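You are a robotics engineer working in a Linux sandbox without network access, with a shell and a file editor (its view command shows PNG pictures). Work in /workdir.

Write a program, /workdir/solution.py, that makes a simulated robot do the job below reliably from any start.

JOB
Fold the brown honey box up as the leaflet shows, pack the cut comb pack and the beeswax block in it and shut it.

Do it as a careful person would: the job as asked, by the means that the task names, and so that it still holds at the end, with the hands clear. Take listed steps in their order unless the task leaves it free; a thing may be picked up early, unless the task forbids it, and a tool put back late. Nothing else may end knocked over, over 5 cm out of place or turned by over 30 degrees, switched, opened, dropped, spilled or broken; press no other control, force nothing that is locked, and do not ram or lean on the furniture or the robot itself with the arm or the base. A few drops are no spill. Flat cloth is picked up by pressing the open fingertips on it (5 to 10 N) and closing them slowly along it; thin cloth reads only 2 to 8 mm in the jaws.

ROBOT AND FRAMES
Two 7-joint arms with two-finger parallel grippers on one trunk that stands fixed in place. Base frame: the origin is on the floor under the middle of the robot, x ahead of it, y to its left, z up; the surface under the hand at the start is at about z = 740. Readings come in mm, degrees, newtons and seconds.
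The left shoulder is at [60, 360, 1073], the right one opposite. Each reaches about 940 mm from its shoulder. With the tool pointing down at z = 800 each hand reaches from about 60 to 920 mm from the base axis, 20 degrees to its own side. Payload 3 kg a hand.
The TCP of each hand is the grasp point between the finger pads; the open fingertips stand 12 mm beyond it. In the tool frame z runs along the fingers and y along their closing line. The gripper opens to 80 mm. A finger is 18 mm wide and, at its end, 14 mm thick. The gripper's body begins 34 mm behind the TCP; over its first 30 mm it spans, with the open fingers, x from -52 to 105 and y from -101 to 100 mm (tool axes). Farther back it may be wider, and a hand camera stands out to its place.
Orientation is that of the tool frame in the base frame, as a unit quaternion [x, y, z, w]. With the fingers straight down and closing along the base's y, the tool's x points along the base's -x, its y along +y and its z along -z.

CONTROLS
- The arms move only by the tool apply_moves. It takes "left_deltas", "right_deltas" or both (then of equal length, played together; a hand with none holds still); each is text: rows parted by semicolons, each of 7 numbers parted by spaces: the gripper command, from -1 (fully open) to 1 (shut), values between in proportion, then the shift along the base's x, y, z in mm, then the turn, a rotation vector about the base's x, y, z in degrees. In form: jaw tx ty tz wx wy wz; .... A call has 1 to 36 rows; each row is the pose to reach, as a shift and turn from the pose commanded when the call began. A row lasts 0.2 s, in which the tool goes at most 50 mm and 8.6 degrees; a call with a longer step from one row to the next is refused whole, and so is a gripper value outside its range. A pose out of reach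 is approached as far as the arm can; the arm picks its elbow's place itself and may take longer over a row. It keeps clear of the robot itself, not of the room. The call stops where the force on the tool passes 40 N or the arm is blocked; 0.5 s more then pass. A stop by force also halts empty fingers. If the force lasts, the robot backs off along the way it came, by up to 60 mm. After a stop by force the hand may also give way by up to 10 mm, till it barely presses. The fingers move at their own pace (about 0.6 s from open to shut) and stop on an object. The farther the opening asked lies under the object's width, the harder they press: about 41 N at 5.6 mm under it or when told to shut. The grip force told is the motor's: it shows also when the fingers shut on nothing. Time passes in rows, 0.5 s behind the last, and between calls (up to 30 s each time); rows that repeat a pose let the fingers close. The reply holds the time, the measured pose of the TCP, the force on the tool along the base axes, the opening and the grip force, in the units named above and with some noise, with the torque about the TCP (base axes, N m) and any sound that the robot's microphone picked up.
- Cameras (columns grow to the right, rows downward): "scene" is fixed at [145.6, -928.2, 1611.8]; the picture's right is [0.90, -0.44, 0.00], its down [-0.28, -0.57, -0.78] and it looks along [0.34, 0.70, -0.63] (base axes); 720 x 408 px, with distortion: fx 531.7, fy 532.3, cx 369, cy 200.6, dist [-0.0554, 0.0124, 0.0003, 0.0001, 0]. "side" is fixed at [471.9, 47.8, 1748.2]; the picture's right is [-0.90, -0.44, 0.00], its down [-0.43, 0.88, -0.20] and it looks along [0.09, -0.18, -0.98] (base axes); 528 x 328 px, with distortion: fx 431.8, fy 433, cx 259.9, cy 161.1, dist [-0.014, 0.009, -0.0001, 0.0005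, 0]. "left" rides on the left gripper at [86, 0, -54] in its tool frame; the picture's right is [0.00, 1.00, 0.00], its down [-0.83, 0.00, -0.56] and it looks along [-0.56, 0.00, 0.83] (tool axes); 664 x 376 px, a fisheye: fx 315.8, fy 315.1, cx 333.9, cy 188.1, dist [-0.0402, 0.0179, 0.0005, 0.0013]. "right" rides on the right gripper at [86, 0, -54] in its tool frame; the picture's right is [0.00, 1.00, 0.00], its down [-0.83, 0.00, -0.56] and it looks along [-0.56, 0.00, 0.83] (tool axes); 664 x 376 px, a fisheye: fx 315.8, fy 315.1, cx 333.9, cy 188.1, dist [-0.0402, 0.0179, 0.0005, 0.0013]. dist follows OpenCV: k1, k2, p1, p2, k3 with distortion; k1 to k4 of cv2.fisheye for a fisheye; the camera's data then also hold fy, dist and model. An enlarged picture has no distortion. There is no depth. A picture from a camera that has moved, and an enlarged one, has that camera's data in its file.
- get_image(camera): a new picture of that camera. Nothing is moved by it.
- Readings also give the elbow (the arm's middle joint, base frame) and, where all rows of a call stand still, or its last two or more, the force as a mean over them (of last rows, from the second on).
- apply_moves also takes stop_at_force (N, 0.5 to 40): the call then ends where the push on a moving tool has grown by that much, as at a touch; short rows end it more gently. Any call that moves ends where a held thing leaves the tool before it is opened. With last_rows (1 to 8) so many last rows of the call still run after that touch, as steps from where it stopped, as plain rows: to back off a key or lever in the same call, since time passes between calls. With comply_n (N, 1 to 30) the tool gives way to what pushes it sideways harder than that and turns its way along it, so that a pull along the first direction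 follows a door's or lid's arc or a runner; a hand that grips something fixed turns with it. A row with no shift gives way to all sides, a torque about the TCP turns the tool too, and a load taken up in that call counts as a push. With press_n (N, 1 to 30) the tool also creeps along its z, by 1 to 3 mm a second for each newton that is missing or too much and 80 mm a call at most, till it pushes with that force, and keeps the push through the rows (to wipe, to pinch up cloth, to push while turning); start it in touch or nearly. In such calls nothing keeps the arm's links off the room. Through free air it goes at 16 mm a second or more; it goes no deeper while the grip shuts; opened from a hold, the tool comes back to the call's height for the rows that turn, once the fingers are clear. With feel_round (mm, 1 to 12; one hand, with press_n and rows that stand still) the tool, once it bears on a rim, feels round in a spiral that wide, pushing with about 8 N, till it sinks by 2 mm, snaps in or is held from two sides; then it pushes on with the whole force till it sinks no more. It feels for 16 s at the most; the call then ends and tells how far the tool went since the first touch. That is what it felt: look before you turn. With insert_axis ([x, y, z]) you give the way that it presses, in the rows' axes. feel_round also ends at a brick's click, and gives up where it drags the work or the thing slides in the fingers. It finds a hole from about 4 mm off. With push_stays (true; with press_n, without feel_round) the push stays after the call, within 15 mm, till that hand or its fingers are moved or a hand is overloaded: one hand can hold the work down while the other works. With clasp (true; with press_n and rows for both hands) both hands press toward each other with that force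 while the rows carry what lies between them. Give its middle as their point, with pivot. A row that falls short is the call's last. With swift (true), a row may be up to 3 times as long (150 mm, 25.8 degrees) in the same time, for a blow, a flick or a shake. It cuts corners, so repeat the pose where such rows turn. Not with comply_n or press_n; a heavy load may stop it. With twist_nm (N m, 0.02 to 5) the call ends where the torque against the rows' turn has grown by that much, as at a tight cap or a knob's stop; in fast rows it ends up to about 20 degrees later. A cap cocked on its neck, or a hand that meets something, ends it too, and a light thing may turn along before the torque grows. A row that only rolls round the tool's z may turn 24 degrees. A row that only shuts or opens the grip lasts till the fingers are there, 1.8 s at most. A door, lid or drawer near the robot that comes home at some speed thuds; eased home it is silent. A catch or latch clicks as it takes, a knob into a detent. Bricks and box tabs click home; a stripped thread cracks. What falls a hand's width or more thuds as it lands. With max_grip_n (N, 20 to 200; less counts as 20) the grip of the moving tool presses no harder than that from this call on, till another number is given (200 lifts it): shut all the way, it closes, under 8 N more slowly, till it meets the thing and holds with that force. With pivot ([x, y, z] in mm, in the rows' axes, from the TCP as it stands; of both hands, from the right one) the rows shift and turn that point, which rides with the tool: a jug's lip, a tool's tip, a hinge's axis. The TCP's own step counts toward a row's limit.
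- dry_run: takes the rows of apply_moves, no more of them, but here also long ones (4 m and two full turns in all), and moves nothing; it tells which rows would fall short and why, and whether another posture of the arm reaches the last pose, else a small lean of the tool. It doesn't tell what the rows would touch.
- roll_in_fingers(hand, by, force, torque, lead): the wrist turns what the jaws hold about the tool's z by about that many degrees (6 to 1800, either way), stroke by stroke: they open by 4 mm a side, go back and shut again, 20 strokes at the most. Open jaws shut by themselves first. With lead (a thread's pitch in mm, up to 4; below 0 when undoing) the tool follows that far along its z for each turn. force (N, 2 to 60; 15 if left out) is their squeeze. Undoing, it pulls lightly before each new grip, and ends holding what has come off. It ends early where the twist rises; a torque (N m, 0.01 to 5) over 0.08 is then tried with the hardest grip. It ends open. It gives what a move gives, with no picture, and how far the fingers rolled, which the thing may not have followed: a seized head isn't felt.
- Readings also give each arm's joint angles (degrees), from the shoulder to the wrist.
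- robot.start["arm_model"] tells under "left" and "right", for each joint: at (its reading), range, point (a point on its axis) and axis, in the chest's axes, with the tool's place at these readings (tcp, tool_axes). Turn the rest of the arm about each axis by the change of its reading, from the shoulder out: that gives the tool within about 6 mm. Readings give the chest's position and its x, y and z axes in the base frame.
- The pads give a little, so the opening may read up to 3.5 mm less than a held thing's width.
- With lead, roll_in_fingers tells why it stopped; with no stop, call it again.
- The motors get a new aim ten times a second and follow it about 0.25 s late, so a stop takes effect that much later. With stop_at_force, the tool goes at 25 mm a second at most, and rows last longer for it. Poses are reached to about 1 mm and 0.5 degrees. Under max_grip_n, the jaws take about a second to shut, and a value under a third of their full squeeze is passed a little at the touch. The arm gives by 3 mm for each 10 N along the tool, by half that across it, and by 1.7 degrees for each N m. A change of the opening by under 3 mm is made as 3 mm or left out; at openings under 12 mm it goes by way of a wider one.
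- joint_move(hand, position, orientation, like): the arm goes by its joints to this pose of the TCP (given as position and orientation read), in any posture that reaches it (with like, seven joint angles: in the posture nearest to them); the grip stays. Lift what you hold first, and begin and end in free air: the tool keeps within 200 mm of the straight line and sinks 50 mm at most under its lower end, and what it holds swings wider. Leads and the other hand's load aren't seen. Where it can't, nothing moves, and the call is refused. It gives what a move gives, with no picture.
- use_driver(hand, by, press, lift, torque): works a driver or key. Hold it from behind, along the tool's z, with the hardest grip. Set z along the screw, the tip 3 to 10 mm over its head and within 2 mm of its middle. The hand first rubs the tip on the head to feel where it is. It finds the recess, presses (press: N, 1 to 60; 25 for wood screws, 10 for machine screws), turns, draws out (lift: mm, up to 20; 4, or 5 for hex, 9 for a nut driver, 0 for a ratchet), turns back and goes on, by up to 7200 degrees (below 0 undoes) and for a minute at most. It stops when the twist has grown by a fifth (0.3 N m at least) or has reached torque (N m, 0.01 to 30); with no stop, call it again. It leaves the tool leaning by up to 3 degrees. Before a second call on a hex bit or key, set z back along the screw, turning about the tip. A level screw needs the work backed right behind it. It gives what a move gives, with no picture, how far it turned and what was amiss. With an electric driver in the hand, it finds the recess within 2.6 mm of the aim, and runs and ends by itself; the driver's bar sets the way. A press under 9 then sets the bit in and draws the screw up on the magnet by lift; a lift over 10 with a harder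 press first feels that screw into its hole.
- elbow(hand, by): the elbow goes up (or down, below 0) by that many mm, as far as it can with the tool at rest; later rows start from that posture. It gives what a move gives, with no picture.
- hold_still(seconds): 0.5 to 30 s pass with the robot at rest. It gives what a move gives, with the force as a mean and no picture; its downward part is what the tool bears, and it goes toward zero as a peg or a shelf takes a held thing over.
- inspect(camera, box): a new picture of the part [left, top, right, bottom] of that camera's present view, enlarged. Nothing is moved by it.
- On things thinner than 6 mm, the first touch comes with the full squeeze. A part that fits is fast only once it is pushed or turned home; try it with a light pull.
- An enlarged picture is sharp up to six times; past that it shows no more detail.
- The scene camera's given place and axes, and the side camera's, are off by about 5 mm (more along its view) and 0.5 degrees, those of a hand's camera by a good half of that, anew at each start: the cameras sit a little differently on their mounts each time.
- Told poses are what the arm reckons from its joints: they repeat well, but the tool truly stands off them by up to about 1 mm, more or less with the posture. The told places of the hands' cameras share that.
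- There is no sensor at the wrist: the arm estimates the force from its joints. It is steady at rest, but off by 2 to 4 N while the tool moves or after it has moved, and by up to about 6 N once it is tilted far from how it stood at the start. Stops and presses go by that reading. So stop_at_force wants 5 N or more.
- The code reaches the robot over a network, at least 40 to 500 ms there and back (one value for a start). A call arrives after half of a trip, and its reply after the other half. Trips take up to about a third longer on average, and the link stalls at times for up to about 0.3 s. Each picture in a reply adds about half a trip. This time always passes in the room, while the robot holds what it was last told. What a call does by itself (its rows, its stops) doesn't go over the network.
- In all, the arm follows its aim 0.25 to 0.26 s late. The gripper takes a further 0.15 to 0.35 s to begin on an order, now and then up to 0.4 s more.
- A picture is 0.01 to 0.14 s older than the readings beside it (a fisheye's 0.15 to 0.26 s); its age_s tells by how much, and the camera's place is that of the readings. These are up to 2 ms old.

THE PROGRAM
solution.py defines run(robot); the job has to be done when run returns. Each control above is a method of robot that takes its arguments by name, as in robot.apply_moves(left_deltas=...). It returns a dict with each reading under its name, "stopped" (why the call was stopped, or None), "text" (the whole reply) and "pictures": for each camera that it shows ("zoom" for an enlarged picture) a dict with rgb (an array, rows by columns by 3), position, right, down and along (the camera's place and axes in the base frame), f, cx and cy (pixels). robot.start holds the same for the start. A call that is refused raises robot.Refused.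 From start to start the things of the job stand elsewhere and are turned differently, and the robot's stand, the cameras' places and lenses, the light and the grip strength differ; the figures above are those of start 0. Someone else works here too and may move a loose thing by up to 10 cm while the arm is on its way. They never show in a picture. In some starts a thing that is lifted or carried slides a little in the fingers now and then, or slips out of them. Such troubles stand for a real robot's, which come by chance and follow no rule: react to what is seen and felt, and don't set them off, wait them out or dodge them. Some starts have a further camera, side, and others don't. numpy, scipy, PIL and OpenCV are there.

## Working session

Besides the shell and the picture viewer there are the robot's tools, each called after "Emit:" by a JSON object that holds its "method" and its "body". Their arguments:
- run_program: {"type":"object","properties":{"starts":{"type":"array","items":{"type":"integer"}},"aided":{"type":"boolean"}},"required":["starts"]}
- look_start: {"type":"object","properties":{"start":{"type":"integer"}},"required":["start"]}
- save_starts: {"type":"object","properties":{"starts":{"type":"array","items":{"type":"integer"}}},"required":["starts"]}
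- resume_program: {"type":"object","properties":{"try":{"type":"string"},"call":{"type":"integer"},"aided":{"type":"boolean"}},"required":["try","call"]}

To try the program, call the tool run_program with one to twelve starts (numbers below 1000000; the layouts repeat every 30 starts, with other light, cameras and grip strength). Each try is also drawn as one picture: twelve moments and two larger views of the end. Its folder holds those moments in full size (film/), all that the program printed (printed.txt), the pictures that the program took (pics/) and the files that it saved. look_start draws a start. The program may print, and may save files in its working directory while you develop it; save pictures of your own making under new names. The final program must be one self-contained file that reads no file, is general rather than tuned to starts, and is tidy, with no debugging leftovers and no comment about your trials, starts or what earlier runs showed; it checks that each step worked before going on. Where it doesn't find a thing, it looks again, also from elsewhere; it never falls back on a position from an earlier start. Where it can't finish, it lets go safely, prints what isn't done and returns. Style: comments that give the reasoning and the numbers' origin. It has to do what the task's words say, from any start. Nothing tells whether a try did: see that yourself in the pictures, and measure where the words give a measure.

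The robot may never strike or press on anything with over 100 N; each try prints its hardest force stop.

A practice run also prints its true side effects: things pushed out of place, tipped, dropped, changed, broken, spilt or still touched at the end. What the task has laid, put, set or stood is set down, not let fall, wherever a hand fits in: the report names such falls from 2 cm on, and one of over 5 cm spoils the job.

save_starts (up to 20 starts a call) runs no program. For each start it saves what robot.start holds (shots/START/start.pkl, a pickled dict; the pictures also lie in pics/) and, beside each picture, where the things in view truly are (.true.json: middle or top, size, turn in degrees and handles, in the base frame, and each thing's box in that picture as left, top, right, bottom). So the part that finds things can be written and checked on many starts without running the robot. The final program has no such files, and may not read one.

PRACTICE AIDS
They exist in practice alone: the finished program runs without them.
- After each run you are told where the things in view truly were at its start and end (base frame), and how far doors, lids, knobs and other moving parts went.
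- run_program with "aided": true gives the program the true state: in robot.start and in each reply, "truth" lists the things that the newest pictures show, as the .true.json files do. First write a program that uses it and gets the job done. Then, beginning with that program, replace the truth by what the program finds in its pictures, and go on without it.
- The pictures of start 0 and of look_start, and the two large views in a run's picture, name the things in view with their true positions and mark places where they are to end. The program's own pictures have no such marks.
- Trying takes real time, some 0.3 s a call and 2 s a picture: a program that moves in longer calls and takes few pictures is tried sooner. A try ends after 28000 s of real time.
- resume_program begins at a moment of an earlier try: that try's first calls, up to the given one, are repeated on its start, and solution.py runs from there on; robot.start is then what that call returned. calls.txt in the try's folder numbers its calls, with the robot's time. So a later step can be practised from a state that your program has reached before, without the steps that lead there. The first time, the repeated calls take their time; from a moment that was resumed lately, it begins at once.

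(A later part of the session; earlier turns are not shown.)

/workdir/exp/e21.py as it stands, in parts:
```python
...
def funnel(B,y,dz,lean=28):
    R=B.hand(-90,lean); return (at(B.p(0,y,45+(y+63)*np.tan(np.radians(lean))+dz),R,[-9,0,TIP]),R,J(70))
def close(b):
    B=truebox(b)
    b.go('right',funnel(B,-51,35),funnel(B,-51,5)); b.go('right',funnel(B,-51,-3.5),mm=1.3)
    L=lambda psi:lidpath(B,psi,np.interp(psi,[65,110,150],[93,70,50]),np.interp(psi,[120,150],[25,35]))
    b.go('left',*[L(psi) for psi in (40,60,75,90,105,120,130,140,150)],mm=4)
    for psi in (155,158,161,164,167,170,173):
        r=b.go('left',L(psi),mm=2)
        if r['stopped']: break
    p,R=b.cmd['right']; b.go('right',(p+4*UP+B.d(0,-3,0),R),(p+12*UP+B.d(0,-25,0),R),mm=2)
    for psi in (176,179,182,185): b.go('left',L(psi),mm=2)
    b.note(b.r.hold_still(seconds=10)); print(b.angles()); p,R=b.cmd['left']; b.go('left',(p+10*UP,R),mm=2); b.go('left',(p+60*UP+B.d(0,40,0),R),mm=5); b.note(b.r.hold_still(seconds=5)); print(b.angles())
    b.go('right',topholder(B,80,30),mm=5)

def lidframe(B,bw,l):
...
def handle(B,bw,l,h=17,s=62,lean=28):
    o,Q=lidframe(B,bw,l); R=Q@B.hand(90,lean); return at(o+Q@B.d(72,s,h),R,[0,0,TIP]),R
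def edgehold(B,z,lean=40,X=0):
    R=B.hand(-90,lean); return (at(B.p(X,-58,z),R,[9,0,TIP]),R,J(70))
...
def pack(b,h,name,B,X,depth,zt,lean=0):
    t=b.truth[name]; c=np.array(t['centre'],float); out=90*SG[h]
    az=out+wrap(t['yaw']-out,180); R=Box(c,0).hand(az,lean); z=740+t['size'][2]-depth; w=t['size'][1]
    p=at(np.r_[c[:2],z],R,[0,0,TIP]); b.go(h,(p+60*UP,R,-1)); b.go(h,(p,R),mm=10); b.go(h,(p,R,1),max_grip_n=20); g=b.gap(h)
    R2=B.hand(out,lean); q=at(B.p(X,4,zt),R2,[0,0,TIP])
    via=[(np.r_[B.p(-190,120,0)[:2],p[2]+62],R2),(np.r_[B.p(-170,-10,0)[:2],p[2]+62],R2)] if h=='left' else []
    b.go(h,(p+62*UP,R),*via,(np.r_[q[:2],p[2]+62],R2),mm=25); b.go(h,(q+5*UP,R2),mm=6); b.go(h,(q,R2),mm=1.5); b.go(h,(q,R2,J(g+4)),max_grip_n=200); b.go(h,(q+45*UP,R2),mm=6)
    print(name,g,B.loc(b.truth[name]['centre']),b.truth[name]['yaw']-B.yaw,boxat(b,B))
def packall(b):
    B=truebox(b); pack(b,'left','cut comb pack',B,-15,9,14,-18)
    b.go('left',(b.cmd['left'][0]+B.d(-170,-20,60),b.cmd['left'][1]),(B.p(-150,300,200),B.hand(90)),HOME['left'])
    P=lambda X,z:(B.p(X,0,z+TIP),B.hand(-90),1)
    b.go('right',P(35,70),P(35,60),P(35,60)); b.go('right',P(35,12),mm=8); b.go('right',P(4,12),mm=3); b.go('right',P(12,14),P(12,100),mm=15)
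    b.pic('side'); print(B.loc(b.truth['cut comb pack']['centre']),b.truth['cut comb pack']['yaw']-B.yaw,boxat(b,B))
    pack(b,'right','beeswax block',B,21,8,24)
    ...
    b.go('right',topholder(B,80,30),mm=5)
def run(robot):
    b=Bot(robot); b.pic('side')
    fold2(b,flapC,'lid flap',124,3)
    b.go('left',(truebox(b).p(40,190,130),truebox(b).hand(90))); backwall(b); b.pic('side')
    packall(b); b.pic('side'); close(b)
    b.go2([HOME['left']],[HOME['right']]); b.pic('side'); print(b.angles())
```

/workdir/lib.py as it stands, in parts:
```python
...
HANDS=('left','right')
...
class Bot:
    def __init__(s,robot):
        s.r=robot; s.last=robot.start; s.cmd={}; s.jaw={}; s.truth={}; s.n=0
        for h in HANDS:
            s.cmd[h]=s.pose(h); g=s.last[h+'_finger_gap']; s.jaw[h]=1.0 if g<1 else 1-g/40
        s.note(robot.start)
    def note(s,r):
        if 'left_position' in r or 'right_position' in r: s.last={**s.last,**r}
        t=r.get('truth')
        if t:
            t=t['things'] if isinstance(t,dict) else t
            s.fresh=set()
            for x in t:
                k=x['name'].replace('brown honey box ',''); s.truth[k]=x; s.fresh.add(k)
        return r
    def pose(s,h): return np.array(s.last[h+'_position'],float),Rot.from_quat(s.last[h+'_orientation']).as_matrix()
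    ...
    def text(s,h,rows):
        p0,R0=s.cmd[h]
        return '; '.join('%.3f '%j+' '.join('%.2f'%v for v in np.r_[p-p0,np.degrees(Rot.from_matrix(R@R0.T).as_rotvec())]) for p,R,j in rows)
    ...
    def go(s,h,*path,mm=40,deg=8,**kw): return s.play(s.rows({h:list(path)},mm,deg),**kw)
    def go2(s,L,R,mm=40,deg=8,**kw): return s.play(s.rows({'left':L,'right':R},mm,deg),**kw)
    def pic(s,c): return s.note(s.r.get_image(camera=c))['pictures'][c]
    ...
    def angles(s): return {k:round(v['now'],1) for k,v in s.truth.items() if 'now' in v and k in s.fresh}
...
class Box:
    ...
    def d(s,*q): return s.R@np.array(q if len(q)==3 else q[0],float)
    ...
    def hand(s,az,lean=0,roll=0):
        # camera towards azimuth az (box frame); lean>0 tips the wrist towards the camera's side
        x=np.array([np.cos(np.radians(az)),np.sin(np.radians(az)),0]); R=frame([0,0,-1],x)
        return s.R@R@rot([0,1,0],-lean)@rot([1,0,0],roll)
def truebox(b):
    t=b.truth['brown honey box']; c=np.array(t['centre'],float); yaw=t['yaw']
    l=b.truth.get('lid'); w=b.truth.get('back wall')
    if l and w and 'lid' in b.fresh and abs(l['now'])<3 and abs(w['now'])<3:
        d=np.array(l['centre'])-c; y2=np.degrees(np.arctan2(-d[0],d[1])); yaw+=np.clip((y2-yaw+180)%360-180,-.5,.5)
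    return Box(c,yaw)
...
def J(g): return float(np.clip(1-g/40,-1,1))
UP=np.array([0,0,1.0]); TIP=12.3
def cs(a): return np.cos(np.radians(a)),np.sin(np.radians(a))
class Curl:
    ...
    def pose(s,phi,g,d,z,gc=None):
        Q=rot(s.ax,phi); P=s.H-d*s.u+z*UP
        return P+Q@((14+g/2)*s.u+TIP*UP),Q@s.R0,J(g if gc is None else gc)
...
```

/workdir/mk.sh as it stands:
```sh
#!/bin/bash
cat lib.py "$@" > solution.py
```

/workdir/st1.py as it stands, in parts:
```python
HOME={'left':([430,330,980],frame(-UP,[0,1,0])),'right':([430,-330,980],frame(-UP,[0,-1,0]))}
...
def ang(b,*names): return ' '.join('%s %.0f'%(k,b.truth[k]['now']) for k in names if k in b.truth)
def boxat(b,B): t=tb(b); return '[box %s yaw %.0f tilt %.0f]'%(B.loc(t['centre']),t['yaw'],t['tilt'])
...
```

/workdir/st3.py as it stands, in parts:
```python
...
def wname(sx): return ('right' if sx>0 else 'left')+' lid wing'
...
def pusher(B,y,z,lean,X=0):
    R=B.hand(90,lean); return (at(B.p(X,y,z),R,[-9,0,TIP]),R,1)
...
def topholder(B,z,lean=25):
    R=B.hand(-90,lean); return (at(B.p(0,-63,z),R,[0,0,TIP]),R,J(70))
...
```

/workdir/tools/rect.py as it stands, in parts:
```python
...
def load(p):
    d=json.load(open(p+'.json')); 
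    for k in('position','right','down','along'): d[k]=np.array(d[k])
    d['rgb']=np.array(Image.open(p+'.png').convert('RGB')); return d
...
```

```bash
cd /workdir; grep -n " 593.9 s" runs/036_start5/calls.txt; python3 - <<'EOF'
s=open('exp/e21.py').read()
s=s[:s.index('def run(robot)')]+'''
def run(robot):
    b=Bot(robot); b.pic('side'); B=Box([463,-58],2.5)
    print(b.last['left_joint angles'],b.last['right_joint angles'],b.last['left_elbow'],b.last['right_elbow'])
    rows=b.rows({'left':[handle(B,x,np.interp(x,[0,50,88],[0,0,-10])) for x in (65,70,75,80,88)]})
    print(robot.dry_run(left_deltas=b.text('left',rows['left']))['text'])
    print(b.go('left',handle(B,75,-6))['text'][:600])
    b.pic('scene')
    for j in robot.start.get('arm_model',{}).get('left',{}).get('joints',[]): print(j)
'''
open('exp/e22.py','w').write(s)
EOF
./mk.sh st1.py st2.py st3.py exp/e22.py; python3 -c "
import pickle
s=pickle.load(open('shots/5/start.pkl','rb')); print(s['arm_model'])"
```

```text
259:259 593.9 s apply_moves
{'left': {'at': [16.87, 10.88, 4.03, 110.75, -0.93, 58.4, 21.27], 'range': [[-164.0, 164.0], [-99.0, 99.0], [-164.0, 164.0], [6.0, 174.0], [-164.0, 164.0], [-33.0, 179.0], [-209.0, 119.0]], 'point': [[60.0, 360.0, 0.0], [60.0, 360.0, 0.0], [117.1, 342.7, 310.3], [192.7, 313.7, 294.8], [538.2, 180.4, 163.9], [538.2, 180.4, 163.9], [620.2, 148.5, 56.9]], 'axis': [[0.0, 0.0, -1.0], [0.2902, 0.957, 0.0], [-0.1806, 0.0548, -0.982], [0.3554, 0.9346, -0.0133], [-0.7937, 0.3093, 0.5239], [0.3634, 0.9316, 0.0006], [-0.0004, -0.0005, 1.0]], 'slides': [False, False, False, False, False, False, False], 'tcp': [620.3, 148.6, -43.1], 'tool_axes': [[-1.0, 0.0008, -0.0004], [0.0008, 1.0, 0.0005], [0.0004, 0.0005, -1.0]]}, 'right': {'at': [3.43, -8.16, 3.28, 128.72, 0.53, 59.4,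 6.39], 'range': [[-164.0, 164.0], [-99.0, 99.0], [-164.0, 164.0], [6.0, 174.0], [-164.0, 164.0], [-33.0, 179.0], [-209.0, 119.0]], 'point': [[60.0, -360.0, 0.0], [60.0, -360.0, 0.0], [15.2, -362.7, 312.8], [96.3, -353.1, 324.5], [466.5, -310.8, 200.2], [466.5, -310.8, 200.2], [554.0, -300.9, 93.2]], 'axis': [[0.0, 0.0, 1.0], [-0.0598, 0.9982, 0.0], [-0.1417, -0.0085, 0.9899], [-0.1163, 0.9932, -0.0081], [0.8556, 0.096, -0.5087], [-0.1116, 0.9938, -0.0001], [0.0005, -0.0001, -1.0]], 'slides': [False, False, False, False, False, False, False], 'tcp': [554.0, -301.0, -6.8], 'tool_axes': [[-1.0, -0.0003, -0.0005], [-0.0003, 1.0, -0.0001], [0.0005, -0.0001, -1.0]]}}
```

Emit:
{"method": "resume_program", "body": {"try": "036_start5", "call": 259, "aided": true}}

```text
start 5: the program ran to its end; ended at 596 s after 4 calls; force stops 0; side effects: honey box roll is still touched; picture: runs/037_start5/film.png
truly, at the start (base frame, mm): brown honey box middle [481.0, -61.0, 741.0], turned -90.0 degrees; cut comb pack middle [527.0, 220.0, 750.0], turned -14.0 degrees; brown honey box inside top [483.0, -61.0, 743.0], turned -90.0 degrees; beeswax block middle [529.0, -324.0, 748.0], turned 92.0 degrees; brown honey box left lid wing middle [645.0, 28.0, 741.0], turned to 0.0 degrees (shut 90.0, open 0.0); brown honey box left back ear middle [563.0, 38.0, 741.0], turned to 0.0 degrees (shut 90.0, open 0.0); brown honey box left side middle [481.0, 37.0, 741.0], turned to 0.0 degrees (shut 90.0, open 0.0); brown honey box right back ear middle [565.0, -158.0, 741.0], turned to 0.0 degrees (shut 90.0, open 0.0); brown honey box lid middle [643.0, -60.0, 741.0], turned to -0.0 degrees (shut 90.0, open 0.0); brown honey box back wall middle [565.0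, -60.0, 741.0], turned to -0.0 degrees (shut 90.0, open 0.0); brown honey box right side middle [482.0, -159.0, 741.0], turned to 0.0 degrees (shut 90.0, open 0.0); brown honey box lid flap middle [716.0, -59.0, 741.0], turned to 0.0 degrees (shut 90.0, open 0.0); brown honey box right lid wing middle [646.0, -148.0, 741.0], turned to 0.0 degrees (shut 90.0, open 0.0); leaflet middle [885.0, -42.0, 873.0], turned -87.0 degrees; brown honey box left front ear middle [395.0, 36.0, 741.0], turned to -0.0 degrees (shut 90.0, open 0.0); brown honey box right front ear middle [397.0, -160.0, 741.0], turned to -0.0 degrees (shut 90.0, open 0.0)
truly, at the end (base frame, mm): brown honey box middle [464.0, -58.0, 741.0], turned 3.0 degrees; cut comb pack middle [420.0, 449.0, 750.0], turned -90.0 degrees; brown honey box inside top [464.0, -57.0, 743.0], turned 3.0 degrees; beeswax block middle [420.0, -449.0, 748.0], turned 90.0 degrees; brown honey box wall top middle [466.0, -116.0, 785.0], turned to 81.4 degrees (shut 90.0, open 0.0); brown honey box inner wall middle [466.0, -112.0, 764.0], turned to 97.5 degrees (shut 90.0, open 0.0); brown honey box front wall middle [467.0, -120.0, 763.0], turned to 90.5 degrees (shut 90.0, open 0.0); brown honey box left front ear middle [417.0, -118.0, 764.0], turned to 90.8 degrees (shut 90.0, open 0.0); brown honey box right front ear middle [516.0, -114.0, 764.0], turned to 90.8 degrees (shut 90.0, open 0.0); brown honey box right lid wing middle [528.0, 103.0, 780.0], turned to 90.3 degrees (shut 90.0, open 0.0); brown honey box right back ear middle [514.0, 6.0, 763.0], turned to 82.0 degrees (shut 90.0, open 0.0); brown honey box left side middle [387.0, -62.0, 763.0], turned to 88.7 degrees (shut 90.0, open 0.0); brown honey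 box right side middle [541.0, -55.0, 763.0], turned to 88.7 degrees (shut 90.0, open 0.0); brown honey box back wall middle [460.0, 24.0, 747.0], turned to 13.9 degrees (shut 90.0, open 0.0); brown honey box lid middle [456.0, 100.0, 764.0], turned to -1.5 degrees (shut 90.0, open 0.0); brown honey box left back ear middle [408.0, 1.0, 763.0], turned to 81.5 degrees (shut 90.0, open 0.0)
truly, parts that move: brown honey box left lid wing turns from 90 (shut) to 0 (open) degrees: 0 at the start, 0 to 93 on the way, 93 at the end; brown honey box left back ear turns from 90 (shut) to 0 (open) degrees: 0 at the start, 0 to 81.5 on the way, 81.5 at the end; brown honey box left side turns from 90 (shut) to 0 (open) degrees: 0 at the start, 0 to 88.7 on the way, 88.7 at the end; brown honey box right back ear turns from 90 (shut) to 0 (open) degrees: 0 at the start, 0 to 85.9 on the way, 82 at the end; brown honey box lid turns from 90 (shut) to 0 (open) degrees: -0 at the start, -1.5 to 10.1 on the way, -1.5 at the end; brown honey box back wall turns from 90 (shut) to 0 (open) degrees: -0 at the start, -0.3 to 52.2 on the way, 13.9 at the end; brown honey box right side turns from 90 (shut) to 0 (open) degrees: 0 at the start, 0 to 88.7 on the way, 88.7 at the end; brown honey box lid flap turns from 90 (shut) to 0 (open) degrees: 0 at the start, 0 to 129.4 on the way, 73.3 at the end
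[50.5, 32.4, -11.5, 106.6, -17.5, 63.2, -37.0] [15.3, 20.9, 9.1, 139.4, 84.6, 34.0, -147.7] [224.1, 187.1, 1297.0] [239.0, -298.1, 1339.0]
left hand would fall short: row 1, 2, 3, 4, 5 (row 1: the arm would meet the other arm; short by 9.0 mm and 3.0 degrees; no clear posture reaches the last pose from here)
time_s: 595.6
left_position: [530.5, 40.7, 851.2]
left_orientation: [0.669, 0.698, 0.179, -0.184]
left_force: [-0.4, 0.1, 0.7]
left_ft_torque: [0.03, -0.16, 0.11]
left_finger_gap: 3.4
left_finger_force: 0.0
left_joint angles: [50.7, 32.6, -11.4, 106.2, -17.5, 63.5, -36.8]
left_elbow: [224.1, 185.8, 1295.9]
left hand out of reach, approached as far as the arm can: row 1 (row 1: the arm would meet the other arm; short by 13.0 mm and 5.0 degrees)
right_position: [465.7, -117.4, 801.2]
right_orientation: [0.679, -0.649, -0.248, -0.237]
right_force: [-4.4, 1.0, 12.7]
right_ft_torque: [0.12, -0.12,
```

```bash
cd /workdir; python3 - <<'EOF'
s=open('lib.py').read()
s=s.replace("s.jaw[h]=1.0 if g<1 else 1-g/40","s.jaw[h]=1.0 if g<1 or s.last[h+'_finger_force']>15 else 1-g/40")
s=s.replace("            if r['stopped']:\n                for h in HANDS: s.cmd[h]=s.pose(h)\n","            if r['stopped']:\n                for h in HANDS: s.cmd[h]=s.pose(h)\n            for l in r['text'].split('\\n'):\n                if 'out of reach' in l: print('  SHORT',l[:10],l[58:160]); h=l.split()[0]; s.cmd[h]=s.pose(h)\n")
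open('lib.py','w').write(s)
s=open('exp/e21.py').read()
s=s[:s.index('def close(b)',s.index('def packall'))]+'''
def L(B,psi,s,lean):
    bw=min(90,psi*0.82); c,s_=cs(psi); H=np.array([61.5+43.1*cs(bw)[0],1.5+43.1*cs(bw)[1]]); n=np.array([s_,-c])
    if psi<90-lean: return pusher(B,*(H+113*np.array([c,s_])+1.5*n-np.interp(psi,[15,45],[22,38])*np.array(cs(90-lean))),lean)
    return pusher(B,*(H+s*np.array([c,s_])+1.5*n),lean)
def LL(B,psi): return L(B,psi,np.interp(psi,[55,110,150],[75,70,50]),np.interp(psi,[20,45,100,150],[25,35,30,35]))
def step6(b):
    B=truebox(b)
    b.go2([(*pusher(B,290,100,20)[:2],1)],[funnel(B,-51,35)]); b.go('right',funnel(B,-51,5)); b.go('right',funnel(B,-51,-3.5),mm=1.3)
    b.go('left',pusher(B,245,18,24),LL(B,15),mm=10)
    for psi in (30,45,55,65,80,95,110): b.go('left',LL(B,psi),mm=4)
    b.note(b.r.hold_still(seconds=1)); print('up',ang(b,'back wall','lid'))
    b.go('left',*[LL(B,psi) for psi in (95,80,65,55,45)],pusher(B,240,80,25),pusher(B,290,150,20),mm=10); print('rest',ang(b,'back wall','lid'),boxat(b,B))
    b.go('right',funnel(B,-51,45),mm=8); b.go2([HOME['left']],[HOME['right']])
def close(b):
    B=truebox(b)
    b.go2([(*pusher(B,290,150,25)[:2],1)],[funnel(B,-51,35)]); b.go('right',funnel(B,-51,5)); b.go('right',funnel(B,-51,-3.5),mm=1.3)
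    b.go('left',pusher(B,240,80,25),LL(B,45),mm=15)
    for psi in (55,75,90,105,120,135,150): b.go('left',LL(B,psi),mm=4)
    for psi in (155,158,161,164,167,170,173):
        r=b.go('left',LL(B,psi),mm=2)
        if r['stopped']: return
    p,R=b.cmd['right']; b.go('right',(p+4*UP+B.d(0,-3,0),R),(p+12*UP+B.d(0,-25,0),R),mm=2)
    for psi in (176,179,182,185): b.go('left',LL(B,psi),mm=2)
    b.note(b.r.hold_still(seconds=10)); print(b.angles()); p,R=b.cmd['left']; b.go('left',(p+10*UP,R),mm=2); b.go('left',(p+60*UP+B.d(0,40,0),R),mm=5); b.note(b.r.hold_still(seconds=5)); print(b.angles())
    b.go('right',topholder(B,80,30),mm=5)
def run(robot):
    b=Bot(robot); b.pic('side'); B=Box([463,-58],2.5); b.cmd['right']=(b.cmd['right'][0]-5*UP,b.cmd['right'][1])
    b.note(b.r.hold_still(seconds=3))
    b.go('left',*[handle(B,x,0) for x in np.linspace(50,18,8)],deg=4)
    b.go('left',(*handle(B,18,0),J(25)),max_grip_n=200); b.go('left',handle(B,18,0,70),mm=8); print('rest',ang(b,'back wall','lid',wname(1)),boxat(b,B))
    b.go('right',edgehold(B,90),mm=8); b.cmd['right']=b.pose('right'); b.cmd['right']=(b.cmd['right'][0],b.cmd['right'][1])
    step6(b); b.pic('side')
    packall(b); b.pic('side'); close(b)
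    b.go2([HOME['left']],[HOME['right']]); b.pic('side'); print(b.angles())
'''
s=s.replace("; b.cmd['right']=b.pose('right'); b.cmd['right']=(b.cmd['right'][0],b.cmd['right'][1])","").replace("b.cmd['right']=(b.cmd['right'][0]-5*UP,b.cmd['right'][1])","b.cmd['right']=edgehold(B,40.5)[:2]")
open('exp/e23.py','w').write(s)
EOF
./mk.sh st1.py st2.py st3.py exp/e23.py
```

```text
(no output)
```

Emit:
{"method": "resume_program", "body": {"try": "036_start5", "call": 259, "aided": true}}

```text
start 5: the program crashed; ended at 700 s after 46 calls; force stops 0; side effects: honey box left dust is still touched; picture: runs/038_start5/film.png
truly, at the start (base frame, mm): brown honey box middle [481.0, -61.0, 741.0], turned -90.0 degrees; cut comb pack middle [527.0, 220.0, 750.0], turned -14.0 degrees; brown honey box inside top [483.0, -61.0, 743.0], turned -90.0 degrees; beeswax block middle [529.0, -324.0, 748.0], turned 92.0 degrees; brown honey box left lid wing middle [645.0, 28.0, 741.0], turned to 0.0 degrees (shut 90.0, open 0.0); brown honey box left back ear middle [563.0, 38.0, 741.0], turned to 0.0 degrees (shut 90.0, open 0.0); brown honey box left side middle [481.0, 37.0, 741.0], turned to 0.0 degrees (shut 90.0, open 0.0); brown honey box right back ear middle [565.0, -158.0, 741.0], turned to 0.0 degrees (shut 90.0, open 0.0); brown honey box lid middle [643.0, -60.0, 741.0], turned to -0.0 degrees (shut 90.0, open 0.0); brown honey box back wall middle [565.0, -60.0, 741.0], turned to -0.0 degrees (shut 90.0, open 0.0); brown honey box right side middle [482.0, -159.0, 741.0], turned to 0.0 degrees (shut 90.0, open 0.0); brown honey box lid flap middle [716.0, -59.0, 741.0], turned to 0.0 degrees (shut 90.0, open 0.0); brown honey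 box right lid wing middle [646.0, -148.0, 741.0], turned to 0.0 degrees (shut 90.0, open 0.0); leaflet middle [885.0, -42.0, 873.0], turned -87.0 degrees; brown honey box left front ear middle [395.0, 36.0, 741.0], turned to -0.0 degrees (shut 90.0, open 0.0); brown honey box right front ear middle [397.0, -160.0, 741.0], turned to -0.0 degrees (shut 90.0, open 0.0)
truly, at the end (base frame, mm): brown honey box middle [794.0, -442.0, 750.0], turned -9.0 degrees; brown honey box inside top [795.0, -440.0, 751.0], turned -9.0 degrees; beeswax block middle [484.0, -53.0, 748.0], turned 93.0 degrees; brown honey box left lid wing middle [748.0, -293.0, 808.0], turned to 97.9 degrees (shut 90.0, open 0.0); brown honey box lid flap middle [825.0, -256.0, 840.0], turned to 73.6 degrees (shut 90.0, open 0.0); brown honey box lid middle [818.0, -298.0, 793.0], turned to 4.1 degrees (shut 90.0, open 0.0); brown honey box left back ear middle [753.0, -371.0, 763.0], turned to 83.5 degrees (shut 90.0, open 0.0); brown honey box right lid wing middle [888.0, -316.0, 808.0], turned to 90.7 degrees (shut 90.0, open 0.0); brown honey box back wall middle [807.0, -363.0, 752.0], turned to 36.6 degrees (shut 90.0, open 0.0); brown honey box right back ear middle [857.0, -388.0, 763.0], turned to 83.5 degrees (shut 90.0, open 0.0); brown honey box left side middle [719.0, -427.0, 771.0], turned to 88.7 degrees (shut 90.0, open 0.0); lid middle [920.0, -410.0, 832.0], turned -78.0 degrees; honey jar middle [920.0, -410.0, 788.0], turned -78.0 degrees; brown honey box right side middle [871.0, -452.0, 771.0], turned to 88.7 degrees (shut 90.0, open 0.0); brown honey box wall top middle [786.0, -494.0, 801.0], turned to 81.2 degrees (shut 90.0, open 0.0); brown honey box inner wall middle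 [786.0, -493.0, 780.0], turned to 97.7 degrees (shut 90.0, open 0.0)
truly, parts that move: brown honey box left lid wing turns from 90 (shut) to 0 (open) degrees: 0 at the start, 0 to 98.5 on the way, 97.9 at the end; brown honey box left back ear turns from 90 (shut) to 0 (open) degrees: 0 at the start, 0 to 90.1 on the way, 83.5 at the end; brown honey box left side turns from 90 (shut) to 0 (open) degrees: 0 at the start, 0 to 88.7 on the way, 88.7 at the end; brown honey box right back ear turns from 90 (shut) to 0 (open) degrees: 0 at the start, 0 to 90.1 on the way, 83.5 at the end; brown honey box lid turns from 90 (shut) to 0 (open) degrees: -0 at the start, -0.5 to 18.3 on the way, 4.1 at the end; brown honey box back wall turns from 90 (shut) to 0 (open) degrees: -0 at the start, -0 to 90.6 on the way, 36.6 at the end; brown honey box right side turns from 90 (shut) to 0 (open) degrees: 0 at the start, 0 to 88.7 on the way, 88.7 at the end; brown honey box lid flap turns from 90 (shut) to 0 (open) degrees: 0 at the start, 0 to 88.9 on the way, 73.6 at the end
rest back wall 17 lid -0 right lid wing 91 [box [ 1. -1.  1.] yaw 3 tilt 0]
up back wall 91 lid 18
rest back wall 44 lid 6 [box [0.1 1.  1. ] yaw 3 tilt 0]
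cut comb pack 55.7 [-15.8   4.8  10. ] -90.0 [box [ 247.7 -164.2   19. ] yaw 44 tilt 17]
[-37.8   5.   10. ] -90.0 [box [ 247.7 -164.2   19. ] yaw 44 tilt 16]
beeswax block 47.5 [20.2  3.9  8. ] 90.0 [box [ 251.5 -169.4   22. ] yaw 44 tilt 20]
Traceback (most recent call last):
  File "solution.py", line 485, in run
    packall(b); b.pic('side'); close(b)
                               ~~~~~^^^
  File "solution.py", line 468, in close
    b.go2([(*pusher(B,290,150,25)[:2],1)],[funnel(B,-51,35)]); b.go('right',funnel(B,-51,5)); b.go('right',funnel(B,-51,-3.5),mm=1.3)
    ~~~~~^^^^^^^^^^^^^^^^^^^^^^^^^^^^^^^^^^^^^^^^^^^^^^^^^^^^
  File "solution.py", line 80, in go2
    def go2(s,L,R,mm=40,deg=8,**kw): return s.play(s.rows({'left':L,'right':R},mm,deg),**kw)
                                            ~~~~~~^^^^^^^^^^^^^^^^^^^^^^^^^^^^^^^^^^^^^^^^^^
  File "solution.py", line 44, in play
    s.log(part,r)
    ~~~~~^^^^^^^^
  File "solution.py", line 53, in log
    B=truebox(s); out+='box %.0f %.0f %.0f y%.1f t%.0f '%(*t['centre'],B.yaw,t['tilt'])
  File "solution.py", line 114, in truebox
    if l and w and 'lid' in b.fresh and abs(l['now'])<3 and abs(w['now'])<3:
                                            ~^^^^^^^
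KeyError: 'now'
```

```bash
cd /workdir; grep -E "step6|close|STOP|click" runs/038_start5/log.txt | cut -c1-170
```

```text
 609.0 step6:460 box 464 -59 741 y3.0 t0 L(-0.7 296.5 96.3)(-0.7 296.5 96.3) g0.0 f17.5 F(1 -1 0) e2 R(34.2 -59.6 82.5)(-36.1 -59.9 82.4) g70.3 f0.0 F(-2 -0 -2) e1 llw=93
 610.5 step6:460 box 464 -59 741 y3.0 t0 R(34.7 -58.7 52.5)(-35.6 -58.9 52.2) g70.3 f0.0 F(1 2 -2) e1 
 612.6 step6:460 box 464 -59 741 y3.0 t0 R(34.6 -58.8 46.9)(-35.7 -59.1 46.6) g70.3 f0.1 F(-3 -0 8) e3 
 616.2 step6:461 box 464 -59 741 y3.0 t0 L(-0.2 209.8 15.0)(-0.2 209.8 15.0) g0.0 f16.7 F(1 1 2) e2 lf=89 bw=17
 618.7 step6:462 box 464 -59 741 y3.0 t0 L(0.2 191.1 44.1)(0.2 191.1 44.1) g0.0 f17.2 F(-0 2 1) e1 fw=90 l=2 lf=78 bw=28
 621.3 step6:462 box 464 -59 742 y3.0 t0 L(-0.6 160.7 69.6)(-0.6 160.7 69.6) g0.0 f17.5 F(-1 0 -1) e2 l=5 lf=74 bw=40 lbe=84
 623.4 step6:462 box 464 -59 743 y3.0 t1 L(-0.3 142.4 87.2)(-0.3 142.4 87.2) g0.0 f17.0 F(0 0 0) e2 fw=91 rfe=91 l=6 lf=73 bw=47 lbe=85
 625.0 step6:462 box 464 -59 743 y3.0 t2 L(-0.4 125.4 96.7)(-0.4 125.4 96.7) g0.0 f16.9 F(1 0 0) e2 l=7 bw=54 lbe=86
 627.2 step6:462 box 464 -59 744 y3.0 t2 L(0.1 98.9 107.1)(0.1 98.9 107.1) g0.0 f17.2 F(0 0 0) e2 bw=68 lbe=88
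 629.3 step6:462 box 464 -58 744 y3.0 t2 L(-0.0 70.5 109.9)(-0.0 70.5 109.9) g0.0 f17.1 F(1 0 0) e2 bw=83 lbe=89
 631.3 step6:462 box 464 -58 744 y3.0 t3 L(-0.4 44.0 106.2)(-0.4 44.0 106.2) g0.0 f17.1 F(1 1 2) e2 l=18 rbe=90 bw=91 lbe=90
 640.0 step6:464 box 464 -58 741 y3.0 t0 L(-0.6 295.4 146.8)(-0.6 295.4 146.8) g0.0 f16.8 F(0 -1 -0) e2 fw=89 rfe=90 l=6 rbe=85 bw=44 lbe=85
 642.0 step6:465 box 464 -58 741 y3.0 t0 R(34.1 -59.7 92.5)(-36.2 -60.0 92.1) g70.3 f0.0 F(-2 2 -2) e1 
 644.0 step6:465 box 464 -58 741 y3.0 t0 L(-13.5 387.2 227.9)(-13.5 387.2 227.9) g0.0 f17.1 F(0 -1 -0) e2 R(-14.0 -271.0 227.8)(-84.2 -267.4 227.6) g70.3 f0.2 F(-1 1 -2) 
```

```bash
cd /workdir
grep -n " 644.0 s" runs/038_start5/calls.txt; python3 - <<'EOF'
s=open('lib.py').read()
s=s.replace("k=x['name'].replace('brown honey box ',''); s.truth[k]=x","k=x['name'].replace('brown honey box ','') if x['name']!='lid' else 'jar lid'; s.truth[k]=x")
open('lib.py','w').write(s)
s=open('exp/e23.py').read()
s=s.replace("via=[(np.r_[B.p(-190,120,0)[:2],p[2]+62],R2),(np.r_[B.p(-170,-10,0)[:2],p[2]+62],R2)] if h=='left' else []","V=lambda X,Y,az,dz:(np.r_[B.p(X,Y,0)[:2],p[2]+dz],B.hand(az,lean)); via=[V(130,330,0,12),V(130,-30,0,12),V(130,-30,0,55),V(60,-30,90,55),V(X,-20,90,55)] if h=='left' else []")
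s=s.replace("b.go(h,(p+62*UP,R),*via,(np.r_[q[:2],p[2]+62],R2),mm=25)","b.go(h,(p+(12 if via else 55)*UP,R),*via,(np.r_[q[:2],p[2]+55],R2),mm=25)")
s=s.replace("b.go('left',(b.cmd['left'][0]+B.d(-170,-20,60),b.cmd['left'][1]),(B.p(-150,300,200),B.hand(90)),HOME['left'])","b.go('left',(b.cmd['left'][0]+B.d(0,-25,20),b.cmd['left'][1]),(b.cmd['left'][0]+B.d(0,-25,150),b.cmd['left'][1]),HOME['left'])")
s=s[:s.index('def run(robot)')]+'''
def run(robot):
    b=Bot(robot); b.pic('side')
    packall(b); b.pic('side'); assert abs(truebox(b).yaw)<10; close(b)
    b.go2([HOME['left']],[HOME['right']]); b.pic('side'); print(b.angles())
'''
open('exp/e24.py','w').write(s)
EOF
./mk.sh st1.py st2.py st3.py exp/e24.py
```

```text
280:280 644.0 s apply_moves
```

Emit:
{"method": "resume_program", "body": {"try": "038_start5", "call": 280, "aided": true}}

```text
start 5: the program crashed; ended at 700 s after 25 calls; force stops 0; side effects: none; picture: runs/039_start5/film.png
truly, at the start (base frame, mm): brown honey box middle [481.0, -61.0, 741.0], turned -90.0 degrees; cut comb pack middle [527.0, 220.0, 750.0], turned -14.0 degrees; brown honey box inside top [483.0, -61.0, 743.0], turned -90.0 degrees; beeswax block middle [529.0, -324.0, 748.0], turned 92.0 degrees; brown honey box left lid wing middle [645.0, 28.0, 741.0], turned to 0.0 degrees (shut 90.0, open 0.0); brown honey box left back ear middle [563.0, 38.0, 741.0], turned to 0.0 degrees (shut 90.0, open 0.0); brown honey box left side middle [481.0, 37.0, 741.0], turned to 0.0 degrees (shut 90.0, open 0.0); brown honey box right back ear middle [565.0, -158.0, 741.0], turned to 0.0 degrees (shut 90.0, open 0.0); brown honey box lid middle [643.0, -60.0, 741.0], turned to -0.0 degrees (shut 90.0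, open 0.0); brown honey box back wall middle [565.0, -60.0, 741.0], turned to -0.0 degrees (shut 90.0, open 0.0); brown honey box right side middle [482.0, -159.0, 741.0], turned to 0.0 degrees (shut 90.0, open 0.0); brown honey box lid flap middle [716.0, -59.0, 741.0], turned to 0.0 degrees (shut 90.0, open 0.0); brown honey box right lid wing middle [646.0, -148.0, 741.0], turned to 0.0 degrees (shut 90.0, open 0.0); leaflet middle [885.0, -42.0, 873.0], turned -87.0 degrees; brown honey box left front ear middle [395.0, 36.0, 741.0], turned to -0.0 degrees (shut 90.0, open 0.0); brown honey box right front ear middle [397.0, -160.0, 741.0], turned to -0.0 degrees (shut 90.0, open 0.0)
truly, at the end (base frame, mm): brown honey box middle [354.0, -112.0, 741.0], turned 55.0 degrees; cut comb pack middle [412.0, -4.0, 750.0], turned -130.0 degrees; brown honey box inside top [353.0, -111.0, 743.0], turned 55.0 degrees; beeswax block middle [485.0, -52.0, 748.0], turned 93.0 degrees; brown honey box right front ear middle [431.0, -105.0, 764.0], turned to 89.5 degrees (shut 90.0, open 0.0); brown honey box right side middle [398.0, -49.0, 763.0], turned to 88.7 degrees (shut 90.0, open 0.0); brown honey box wall top middle [402.0, -146.0, 785.0], turned to 81.2 degrees (shut 90.0, open 0.0); brown honey box front wall middle [405.0, -148.0, 763.0], turned to 89.4 degrees (shut 90.0, open 0.0); brown honey box inner wall middle [399.0, -144.0, 764.0], turned to 97.7 degrees (shut 90.0, open 0.0); brown honey box right back ear middle [334.0, -34.0, 763.0], turned to 81.5 degrees (shut 90.0, open 0.0); brown honey box back wall middle [288.0, -66.0, 751.0], turned to 26.5 degrees (shut 90.0, open 0.0); brown honey box left side middle [310.0, -176.0, 763.0], turned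 to 88.7 degrees (shut 90.0, open 0.0); brown honey box right lid wing middle [277.0, 29.0, 804.0], turned to 91.2 degrees (shut 90.0, open 0.0); brown honey box left back ear middle [273.0, -120.0, 763.0], turned to 81.0 degrees (shut 90.0, open 0.0); brown honey box lid middle [231.0, -27.0, 789.0], turned to 3.2 degrees (shut 90.0, open 0.0); brown honey box left lid wing middle [195.0, -89.0, 804.0], turned to 92.8 degrees (shut 90.0, open 0.0)
truly, parts that move: brown honey box left lid wing turns from 90 (shut) to 0 (open) degrees: 0 at the start, 0 to 92.9 on the way, 92.8 at the end; brown honey box left back ear turns from 90 (shut) to 0 (open) degrees: 0 at the start, 0 to 90.1 on the way, 81 at the end; brown honey box left side turns from 90 (shut) to 0 (open) degrees: 0 at the start, 0 to 88.7 on the way, 88.7 at the end; brown honey box right back ear turns from 90 (shut) to 0 (open) degrees: 0 at the start, 0 to 90.1 on the way, 81.5 at the end; brown honey box lid turns from 90 (shut) to 0 (open) degrees: -0 at the start, -0.5 to 18.3 on the way, 3.2 at the end; brown honey box back wall turns from 90 (shut) to 0 (open) degrees: -0 at the start, -0 to 90.6 on the way, 26.5 at the end; brown honey box right side turns from 90 (shut) to 0 (open) degrees: 0 at the start, 0 to 88.7 on the way, 88.7 at the end; brown honey box lid flap turns from 90 (shut) to 0 (open) degrees: 0 at the start, 0 to 88.9 on the way, 73.2 at the end
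cut comb pack 55.7 [-14.8   3.8  12. ] -94.0 [box [-106.7 -105.6   23. ] yaw 8 tilt 20]
[-37.8   5.   12. ] -92.0 [box [-119.  -111.9   27. ] yaw 13 tilt 24]
beeswax block 47.5 [21.3  4.9  8. ] 90.0 [box [-112.7  -48.2    1. ] yaw 55 tilt 0]
Traceback (most recent call last):
  File "solution.py", line 481, in run
    packall(b); b.pic('side'); assert abs(truebox(b).yaw)<10; close(b)
                                      ^^^^^^^^^^^^^^^^^^^^^^
AssertionError
```

```bash
cd /workdir; grep -E "close|STOP|click" runs/039_start5/log.txt | cut -c1-170
```

```text
(no output)
```

```bash
cd /workdir; head -12 runs/039_start5/log.txt | cut -c1-170; ls runs/039_start5/film
```

```text
 646.0 pack:440 box 464 -58 741 y3.0 t0 L(-57.1 511.4 70.5)(22.7 507.0 70.9) g80.0 f0.1 F(-1 -1 1) e1 lf=73 wt=81 fw=89 l=6 iw=98 llw=93 rfe=90 rlw=91 ls=89 rs=89 bw=44 l
 647.8 pack:440 box 464 -58 741 y3.0 t0 L(-58.0 511.1 11.0)(21.9 506.8 11.2) g80.0 f0.1 F(2 0 -0) e1 
 649.6 pack:440 box 464 -58 741 y3.0 t0 L(-45.8 510.7 10.4)(9.8 507.6 10.6) g55.7 f21.8 F(2 0 -1) e1 
 657.4 pack:443 box 393 -161 741 y1.0 t0 L(142.7 94.2 66.2)(187.9 61.8 65.8) g55.7 f22.2 F(1 -0 1) e0 l=5 rlw=93 bw=43
 660.0 pack:443 box 373 -158 741 y15.0 t0 L(72.1 85.9 66.0)(126.5 73.9 65.9) g55.7 f21.8 F(0 -1 1) e1 bw=41 lbe=84 rbe=84
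 662.3 pack:443 box 367 -171 742 y10.0 t0 L(73.7 101.4 27.7)(129.1 94.3 28.1) g55.9 f21.8 F(-2 1 22) e9 l=2 rlw=92 bw=16 lbe=81 rbe=86
 663.7 pack:443 box 364 -172 755 y8.0 t13 L(72.4 105.8 17.0)(128.0 100.6 17.0) g55.8 f22.0 F(1 -2 8) e3 rlw=91 bw=17 rbe=85
 665.9 pack:443 box 363 -170 762 y8.0 t20 L(71.0 103.8 17.0)(130.5 98.2 17.1) g59.8 f0.1 F(1 -0 1) e3 l=3 bw=20 rbe=83
 668.1 pack:443 box 363 -169 763 y8.0 t20 L(70.7 104.4 58.7)(130.2 98.7 58.8) g59.8 f0.0 F(0 -1 1) e1 
 672.0 packall:447 box 363 -169 763 y8.0 t20 L(105.5 489.3 228.0)(164.7 480.6 228.0) g59.8 f0.0 F(1 -1 -0) e1 
 674.8 packall:449 box 363 -169 763 y8.0 t20 R(149.9 92.8 60.4)(149.9 92.8 60.4) g0.0 f16.9 F(1 0 -1) e1 
 676.7 packall:449 box 363 -169 763 y8.0 t20 R(150.4 92.4 12.6)(150.4 92.4 12.6) g0.0 f17.5 F(0 1 -0) e1 
00_592s.png
01_592s.png
02_625s.png
03_625s.png
04_625s.png
05_660s.png
06_660s.png
07_696s.png
08_696s.png
09_696s.png
10_700s.png
11_700s.png
```

View /workdir/runs/039_start5/film.png

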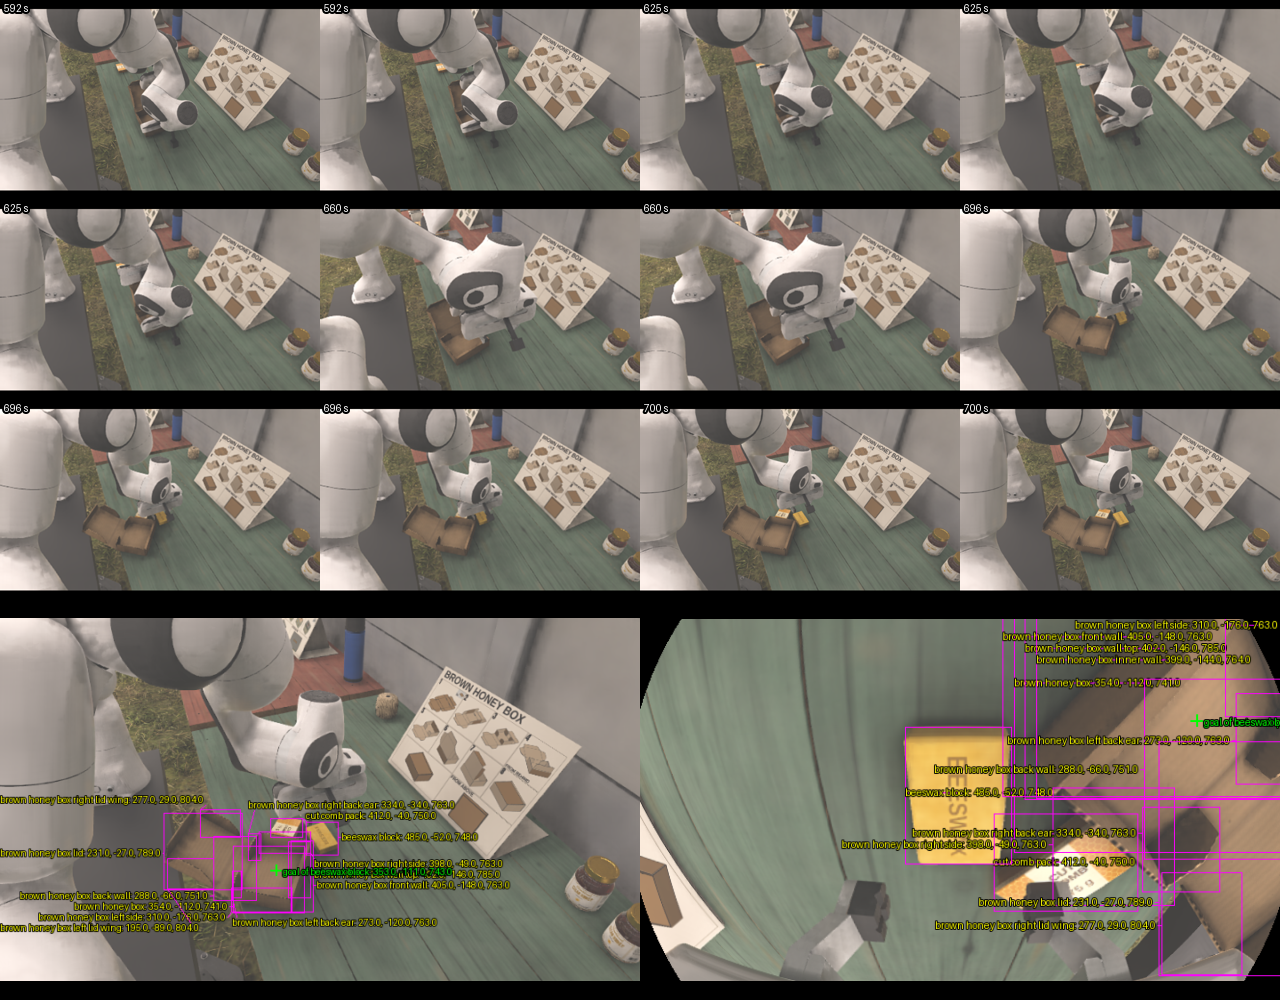

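```bash
cd /workdir; python3 - <<'EOF'
s=open('exp/e24.py').read()
s=s.replace("packall(b); b.pic('side'); assert abs(truebox(b).yaw)<10; close(b)","close(b)")
open('exp/e25.py','w').write(s)
EOF
./mk.sh st1.py st2.py st3.py exp/e25.py
```

```text
(no output)
```

Emit:
{"method": "resume_program", "body": {"try": "038_start5", "call": 280, "aided": true}}

```text
start 5: the program ran to its end; ended at 709 s after 31 calls; force stops 0; side effects: none; picture: runs/040_start5/film.png
truly, at the start (base frame, mm): brown honey box middle [481.0, -61.0, 741.0], turned -90.0 degrees; cut comb pack middle [527.0, 220.0, 750.0], turned -14.0 degrees; brown honey box inside top [483.0, -61.0, 743.0], turned -90.0 degrees; beeswax block middle [529.0, -324.0, 748.0], turned 92.0 degrees; brown honey box left lid wing middle [645.0, 28.0, 741.0], turned to 0.0 degrees (shut 90.0, open 0.0); brown honey box left back ear middle [563.0, 38.0, 741.0], turned to 0.0 degrees (shut 90.0, open 0.0); brown honey box left side middle [481.0, 37.0, 741.0], turned to 0.0 degrees (shut 90.0, open 0.0); brown honey box right back ear middle [565.0, -158.0, 741.0], turned to 0.0 degrees (shut 90.0, open 0.0); brown honey box lid middle [643.0, -60.0, 741.0], turned to -0.0 degrees (shut 90.0, open 0.0); brown honey box back wall middle [565.0, -60.0, 741.0], turned to -0.0 degrees (shut 90.0, open 0.0); brown honey box right side middle [482.0, -159.0, 741.0], turned to 0.0 degrees (shut 90.0, open 0.0); brown honey box lid flap middle [716.0, -59.0, 741.0], turned to 0.0 degrees (shut 90.0, open 0.0); brown honey box right lid wing middle [646.0, -148.0, 741.0], turned to 0.0 degrees (shut 90.0, open 0.0); leaflet middle [885.0, -42.0, 873.0], turned -87.0 degrees; brown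 honey box left front ear middle [395.0, 36.0, 741.0], turned to -0.0 degrees (shut 90.0, open 0.0); brown honey box right front ear middle [397.0, -160.0, 741.0], turned to -0.0 degrees (shut 90.0, open 0.0)
truly, at the end (base frame, mm): brown honey box middle [466.0, -70.0, 741.0], turned 3.0 degrees; brown honey box inside top [466.0, -68.0, 743.0], turned 3.0 degrees; beeswax block middle [420.0, -449.0, 748.0], turned 90.0 degrees; brown honey box wall top middle [469.0, -128.0, 785.0], turned to 81.1 degrees (shut 90.0, open 0.0); brown honey box front wall middle [469.0, -132.0, 763.0], turned to 89.4 degrees (shut 90.0, open 0.0); brown honey box inner wall middle [469.0, -125.0, 764.0], turned to 97.8 degrees (shut 90.0, open 0.0); brown honey box lid flap middle [463.0, -21.0, 898.0], turned to -19.4 degrees (shut 90.0, open 0.0); brown honey box left side middle [390.0, -74.0, 763.0], turned to 89.9 degrees (shut 90.0, open 0.0); brown honey box left lid wing middle [392.0, -21.0, 826.0], turned to 91.6 degrees (shut 90.0, open 0.0); brown honey box right side middle [542.0, -66.0, 763.0], turned to 90.0 degrees (shut 90.0, open 0.0); brown honey box lid middle [462.0, -1.0, 828.0], turned to 58.5 degrees (shut 90.0, open 0.0); brown honey box right lid wing middle [535.0, -13.0, 825.0], turned to 90.9 degrees (shut 90.0, open 0.0); brown honey box left back ear middle [411.0, -13.0, 763.0], turned to 86.8 degrees (shut 90.0, open 0.0); brown honey box back wall middle [462.0, 5.0, 759.0], turned to 51.7 degrees (shut 90.0, open 0.0); brown honey box right back ear middle [515.0, -8.0, 763.0], turned to 86.8 degrees (shut 90.0, open 0.0)
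truly, parts that move: brown honey box left lid wing turns from 90 (shut) to 0 (open) degrees: 0 at the start, 0 to 92.9 on the way, 91.6 at the end; brown honey box left back ear turns from 90 (shut) to 0 (open) degrees: 0 at the start, 0 to 90.1 on the way, 86.8 at the end; brown honey box left side turns from 90 (shut) to 0 (open) degrees: 0 at the start, 0 to 89.9 on the way, 89.9 at the end; brown honey box right back ear turns from 90 (shut) to 0 (open) degrees: 0 at the start, 0 to 90.1 on the way, 86.8 at the end; brown honey box lid turns from 90 (shut) to 0 (open) degrees: -0 at the start, -0 to 96.6 on the way, 58.5 at the end; brown honey box back wall turns from 90 (shut) to 0 (open) degrees: -0 at the start, -0 to 90.6 on the way, 51.7 at the end; brown honey box right side turns from 90 (shut) to 0 (open) degrees: 0 at the start, 0 to 90.1 on the way, 90 at the end; brown honey box lid flap turns from 90 (shut) to 0 (open) degrees: 0 at the start, -75.5 to 73.4 on the way, -19.4 at the end
{'lid flap': -73.4, 'wall top': 81.1, 'front wall': 89.3, 'lid': 96.5, 'inner wall': 97.8, 'left lid wing': 91.6, 'right lid wing': 90.9, 'left side': 89.9, 'right side': 90.0, 'back wall': 87.7, 'left back ear': 89.4, 'right back ear': 89.4}
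{'lid flap': -19.4, 'wall top': 81.1, 'front wall': 89.4, 'lid': 59.3, 'inner wall': 97.8, 'left lid wing': 91.6, 'right lid wing': 90.9, 'left side': 89.9, 'right side': 90.0, 'back wall': 52.7, 'left back ear': 86.9, 'right back ear': 86.9}
{'lid flap': -19.4, 'wall top': 81.1, 'front wall': 89.4, 'lid': 58.5, 'inner wall': 97.8, 'left lid wing': 91.6, 'right lid wing': 90.9, 'left side': 89.9, 'right side': 90.0, 'back wall': 51.7, 'left back ear': 86.8, 'right back ear': 86.8}
```

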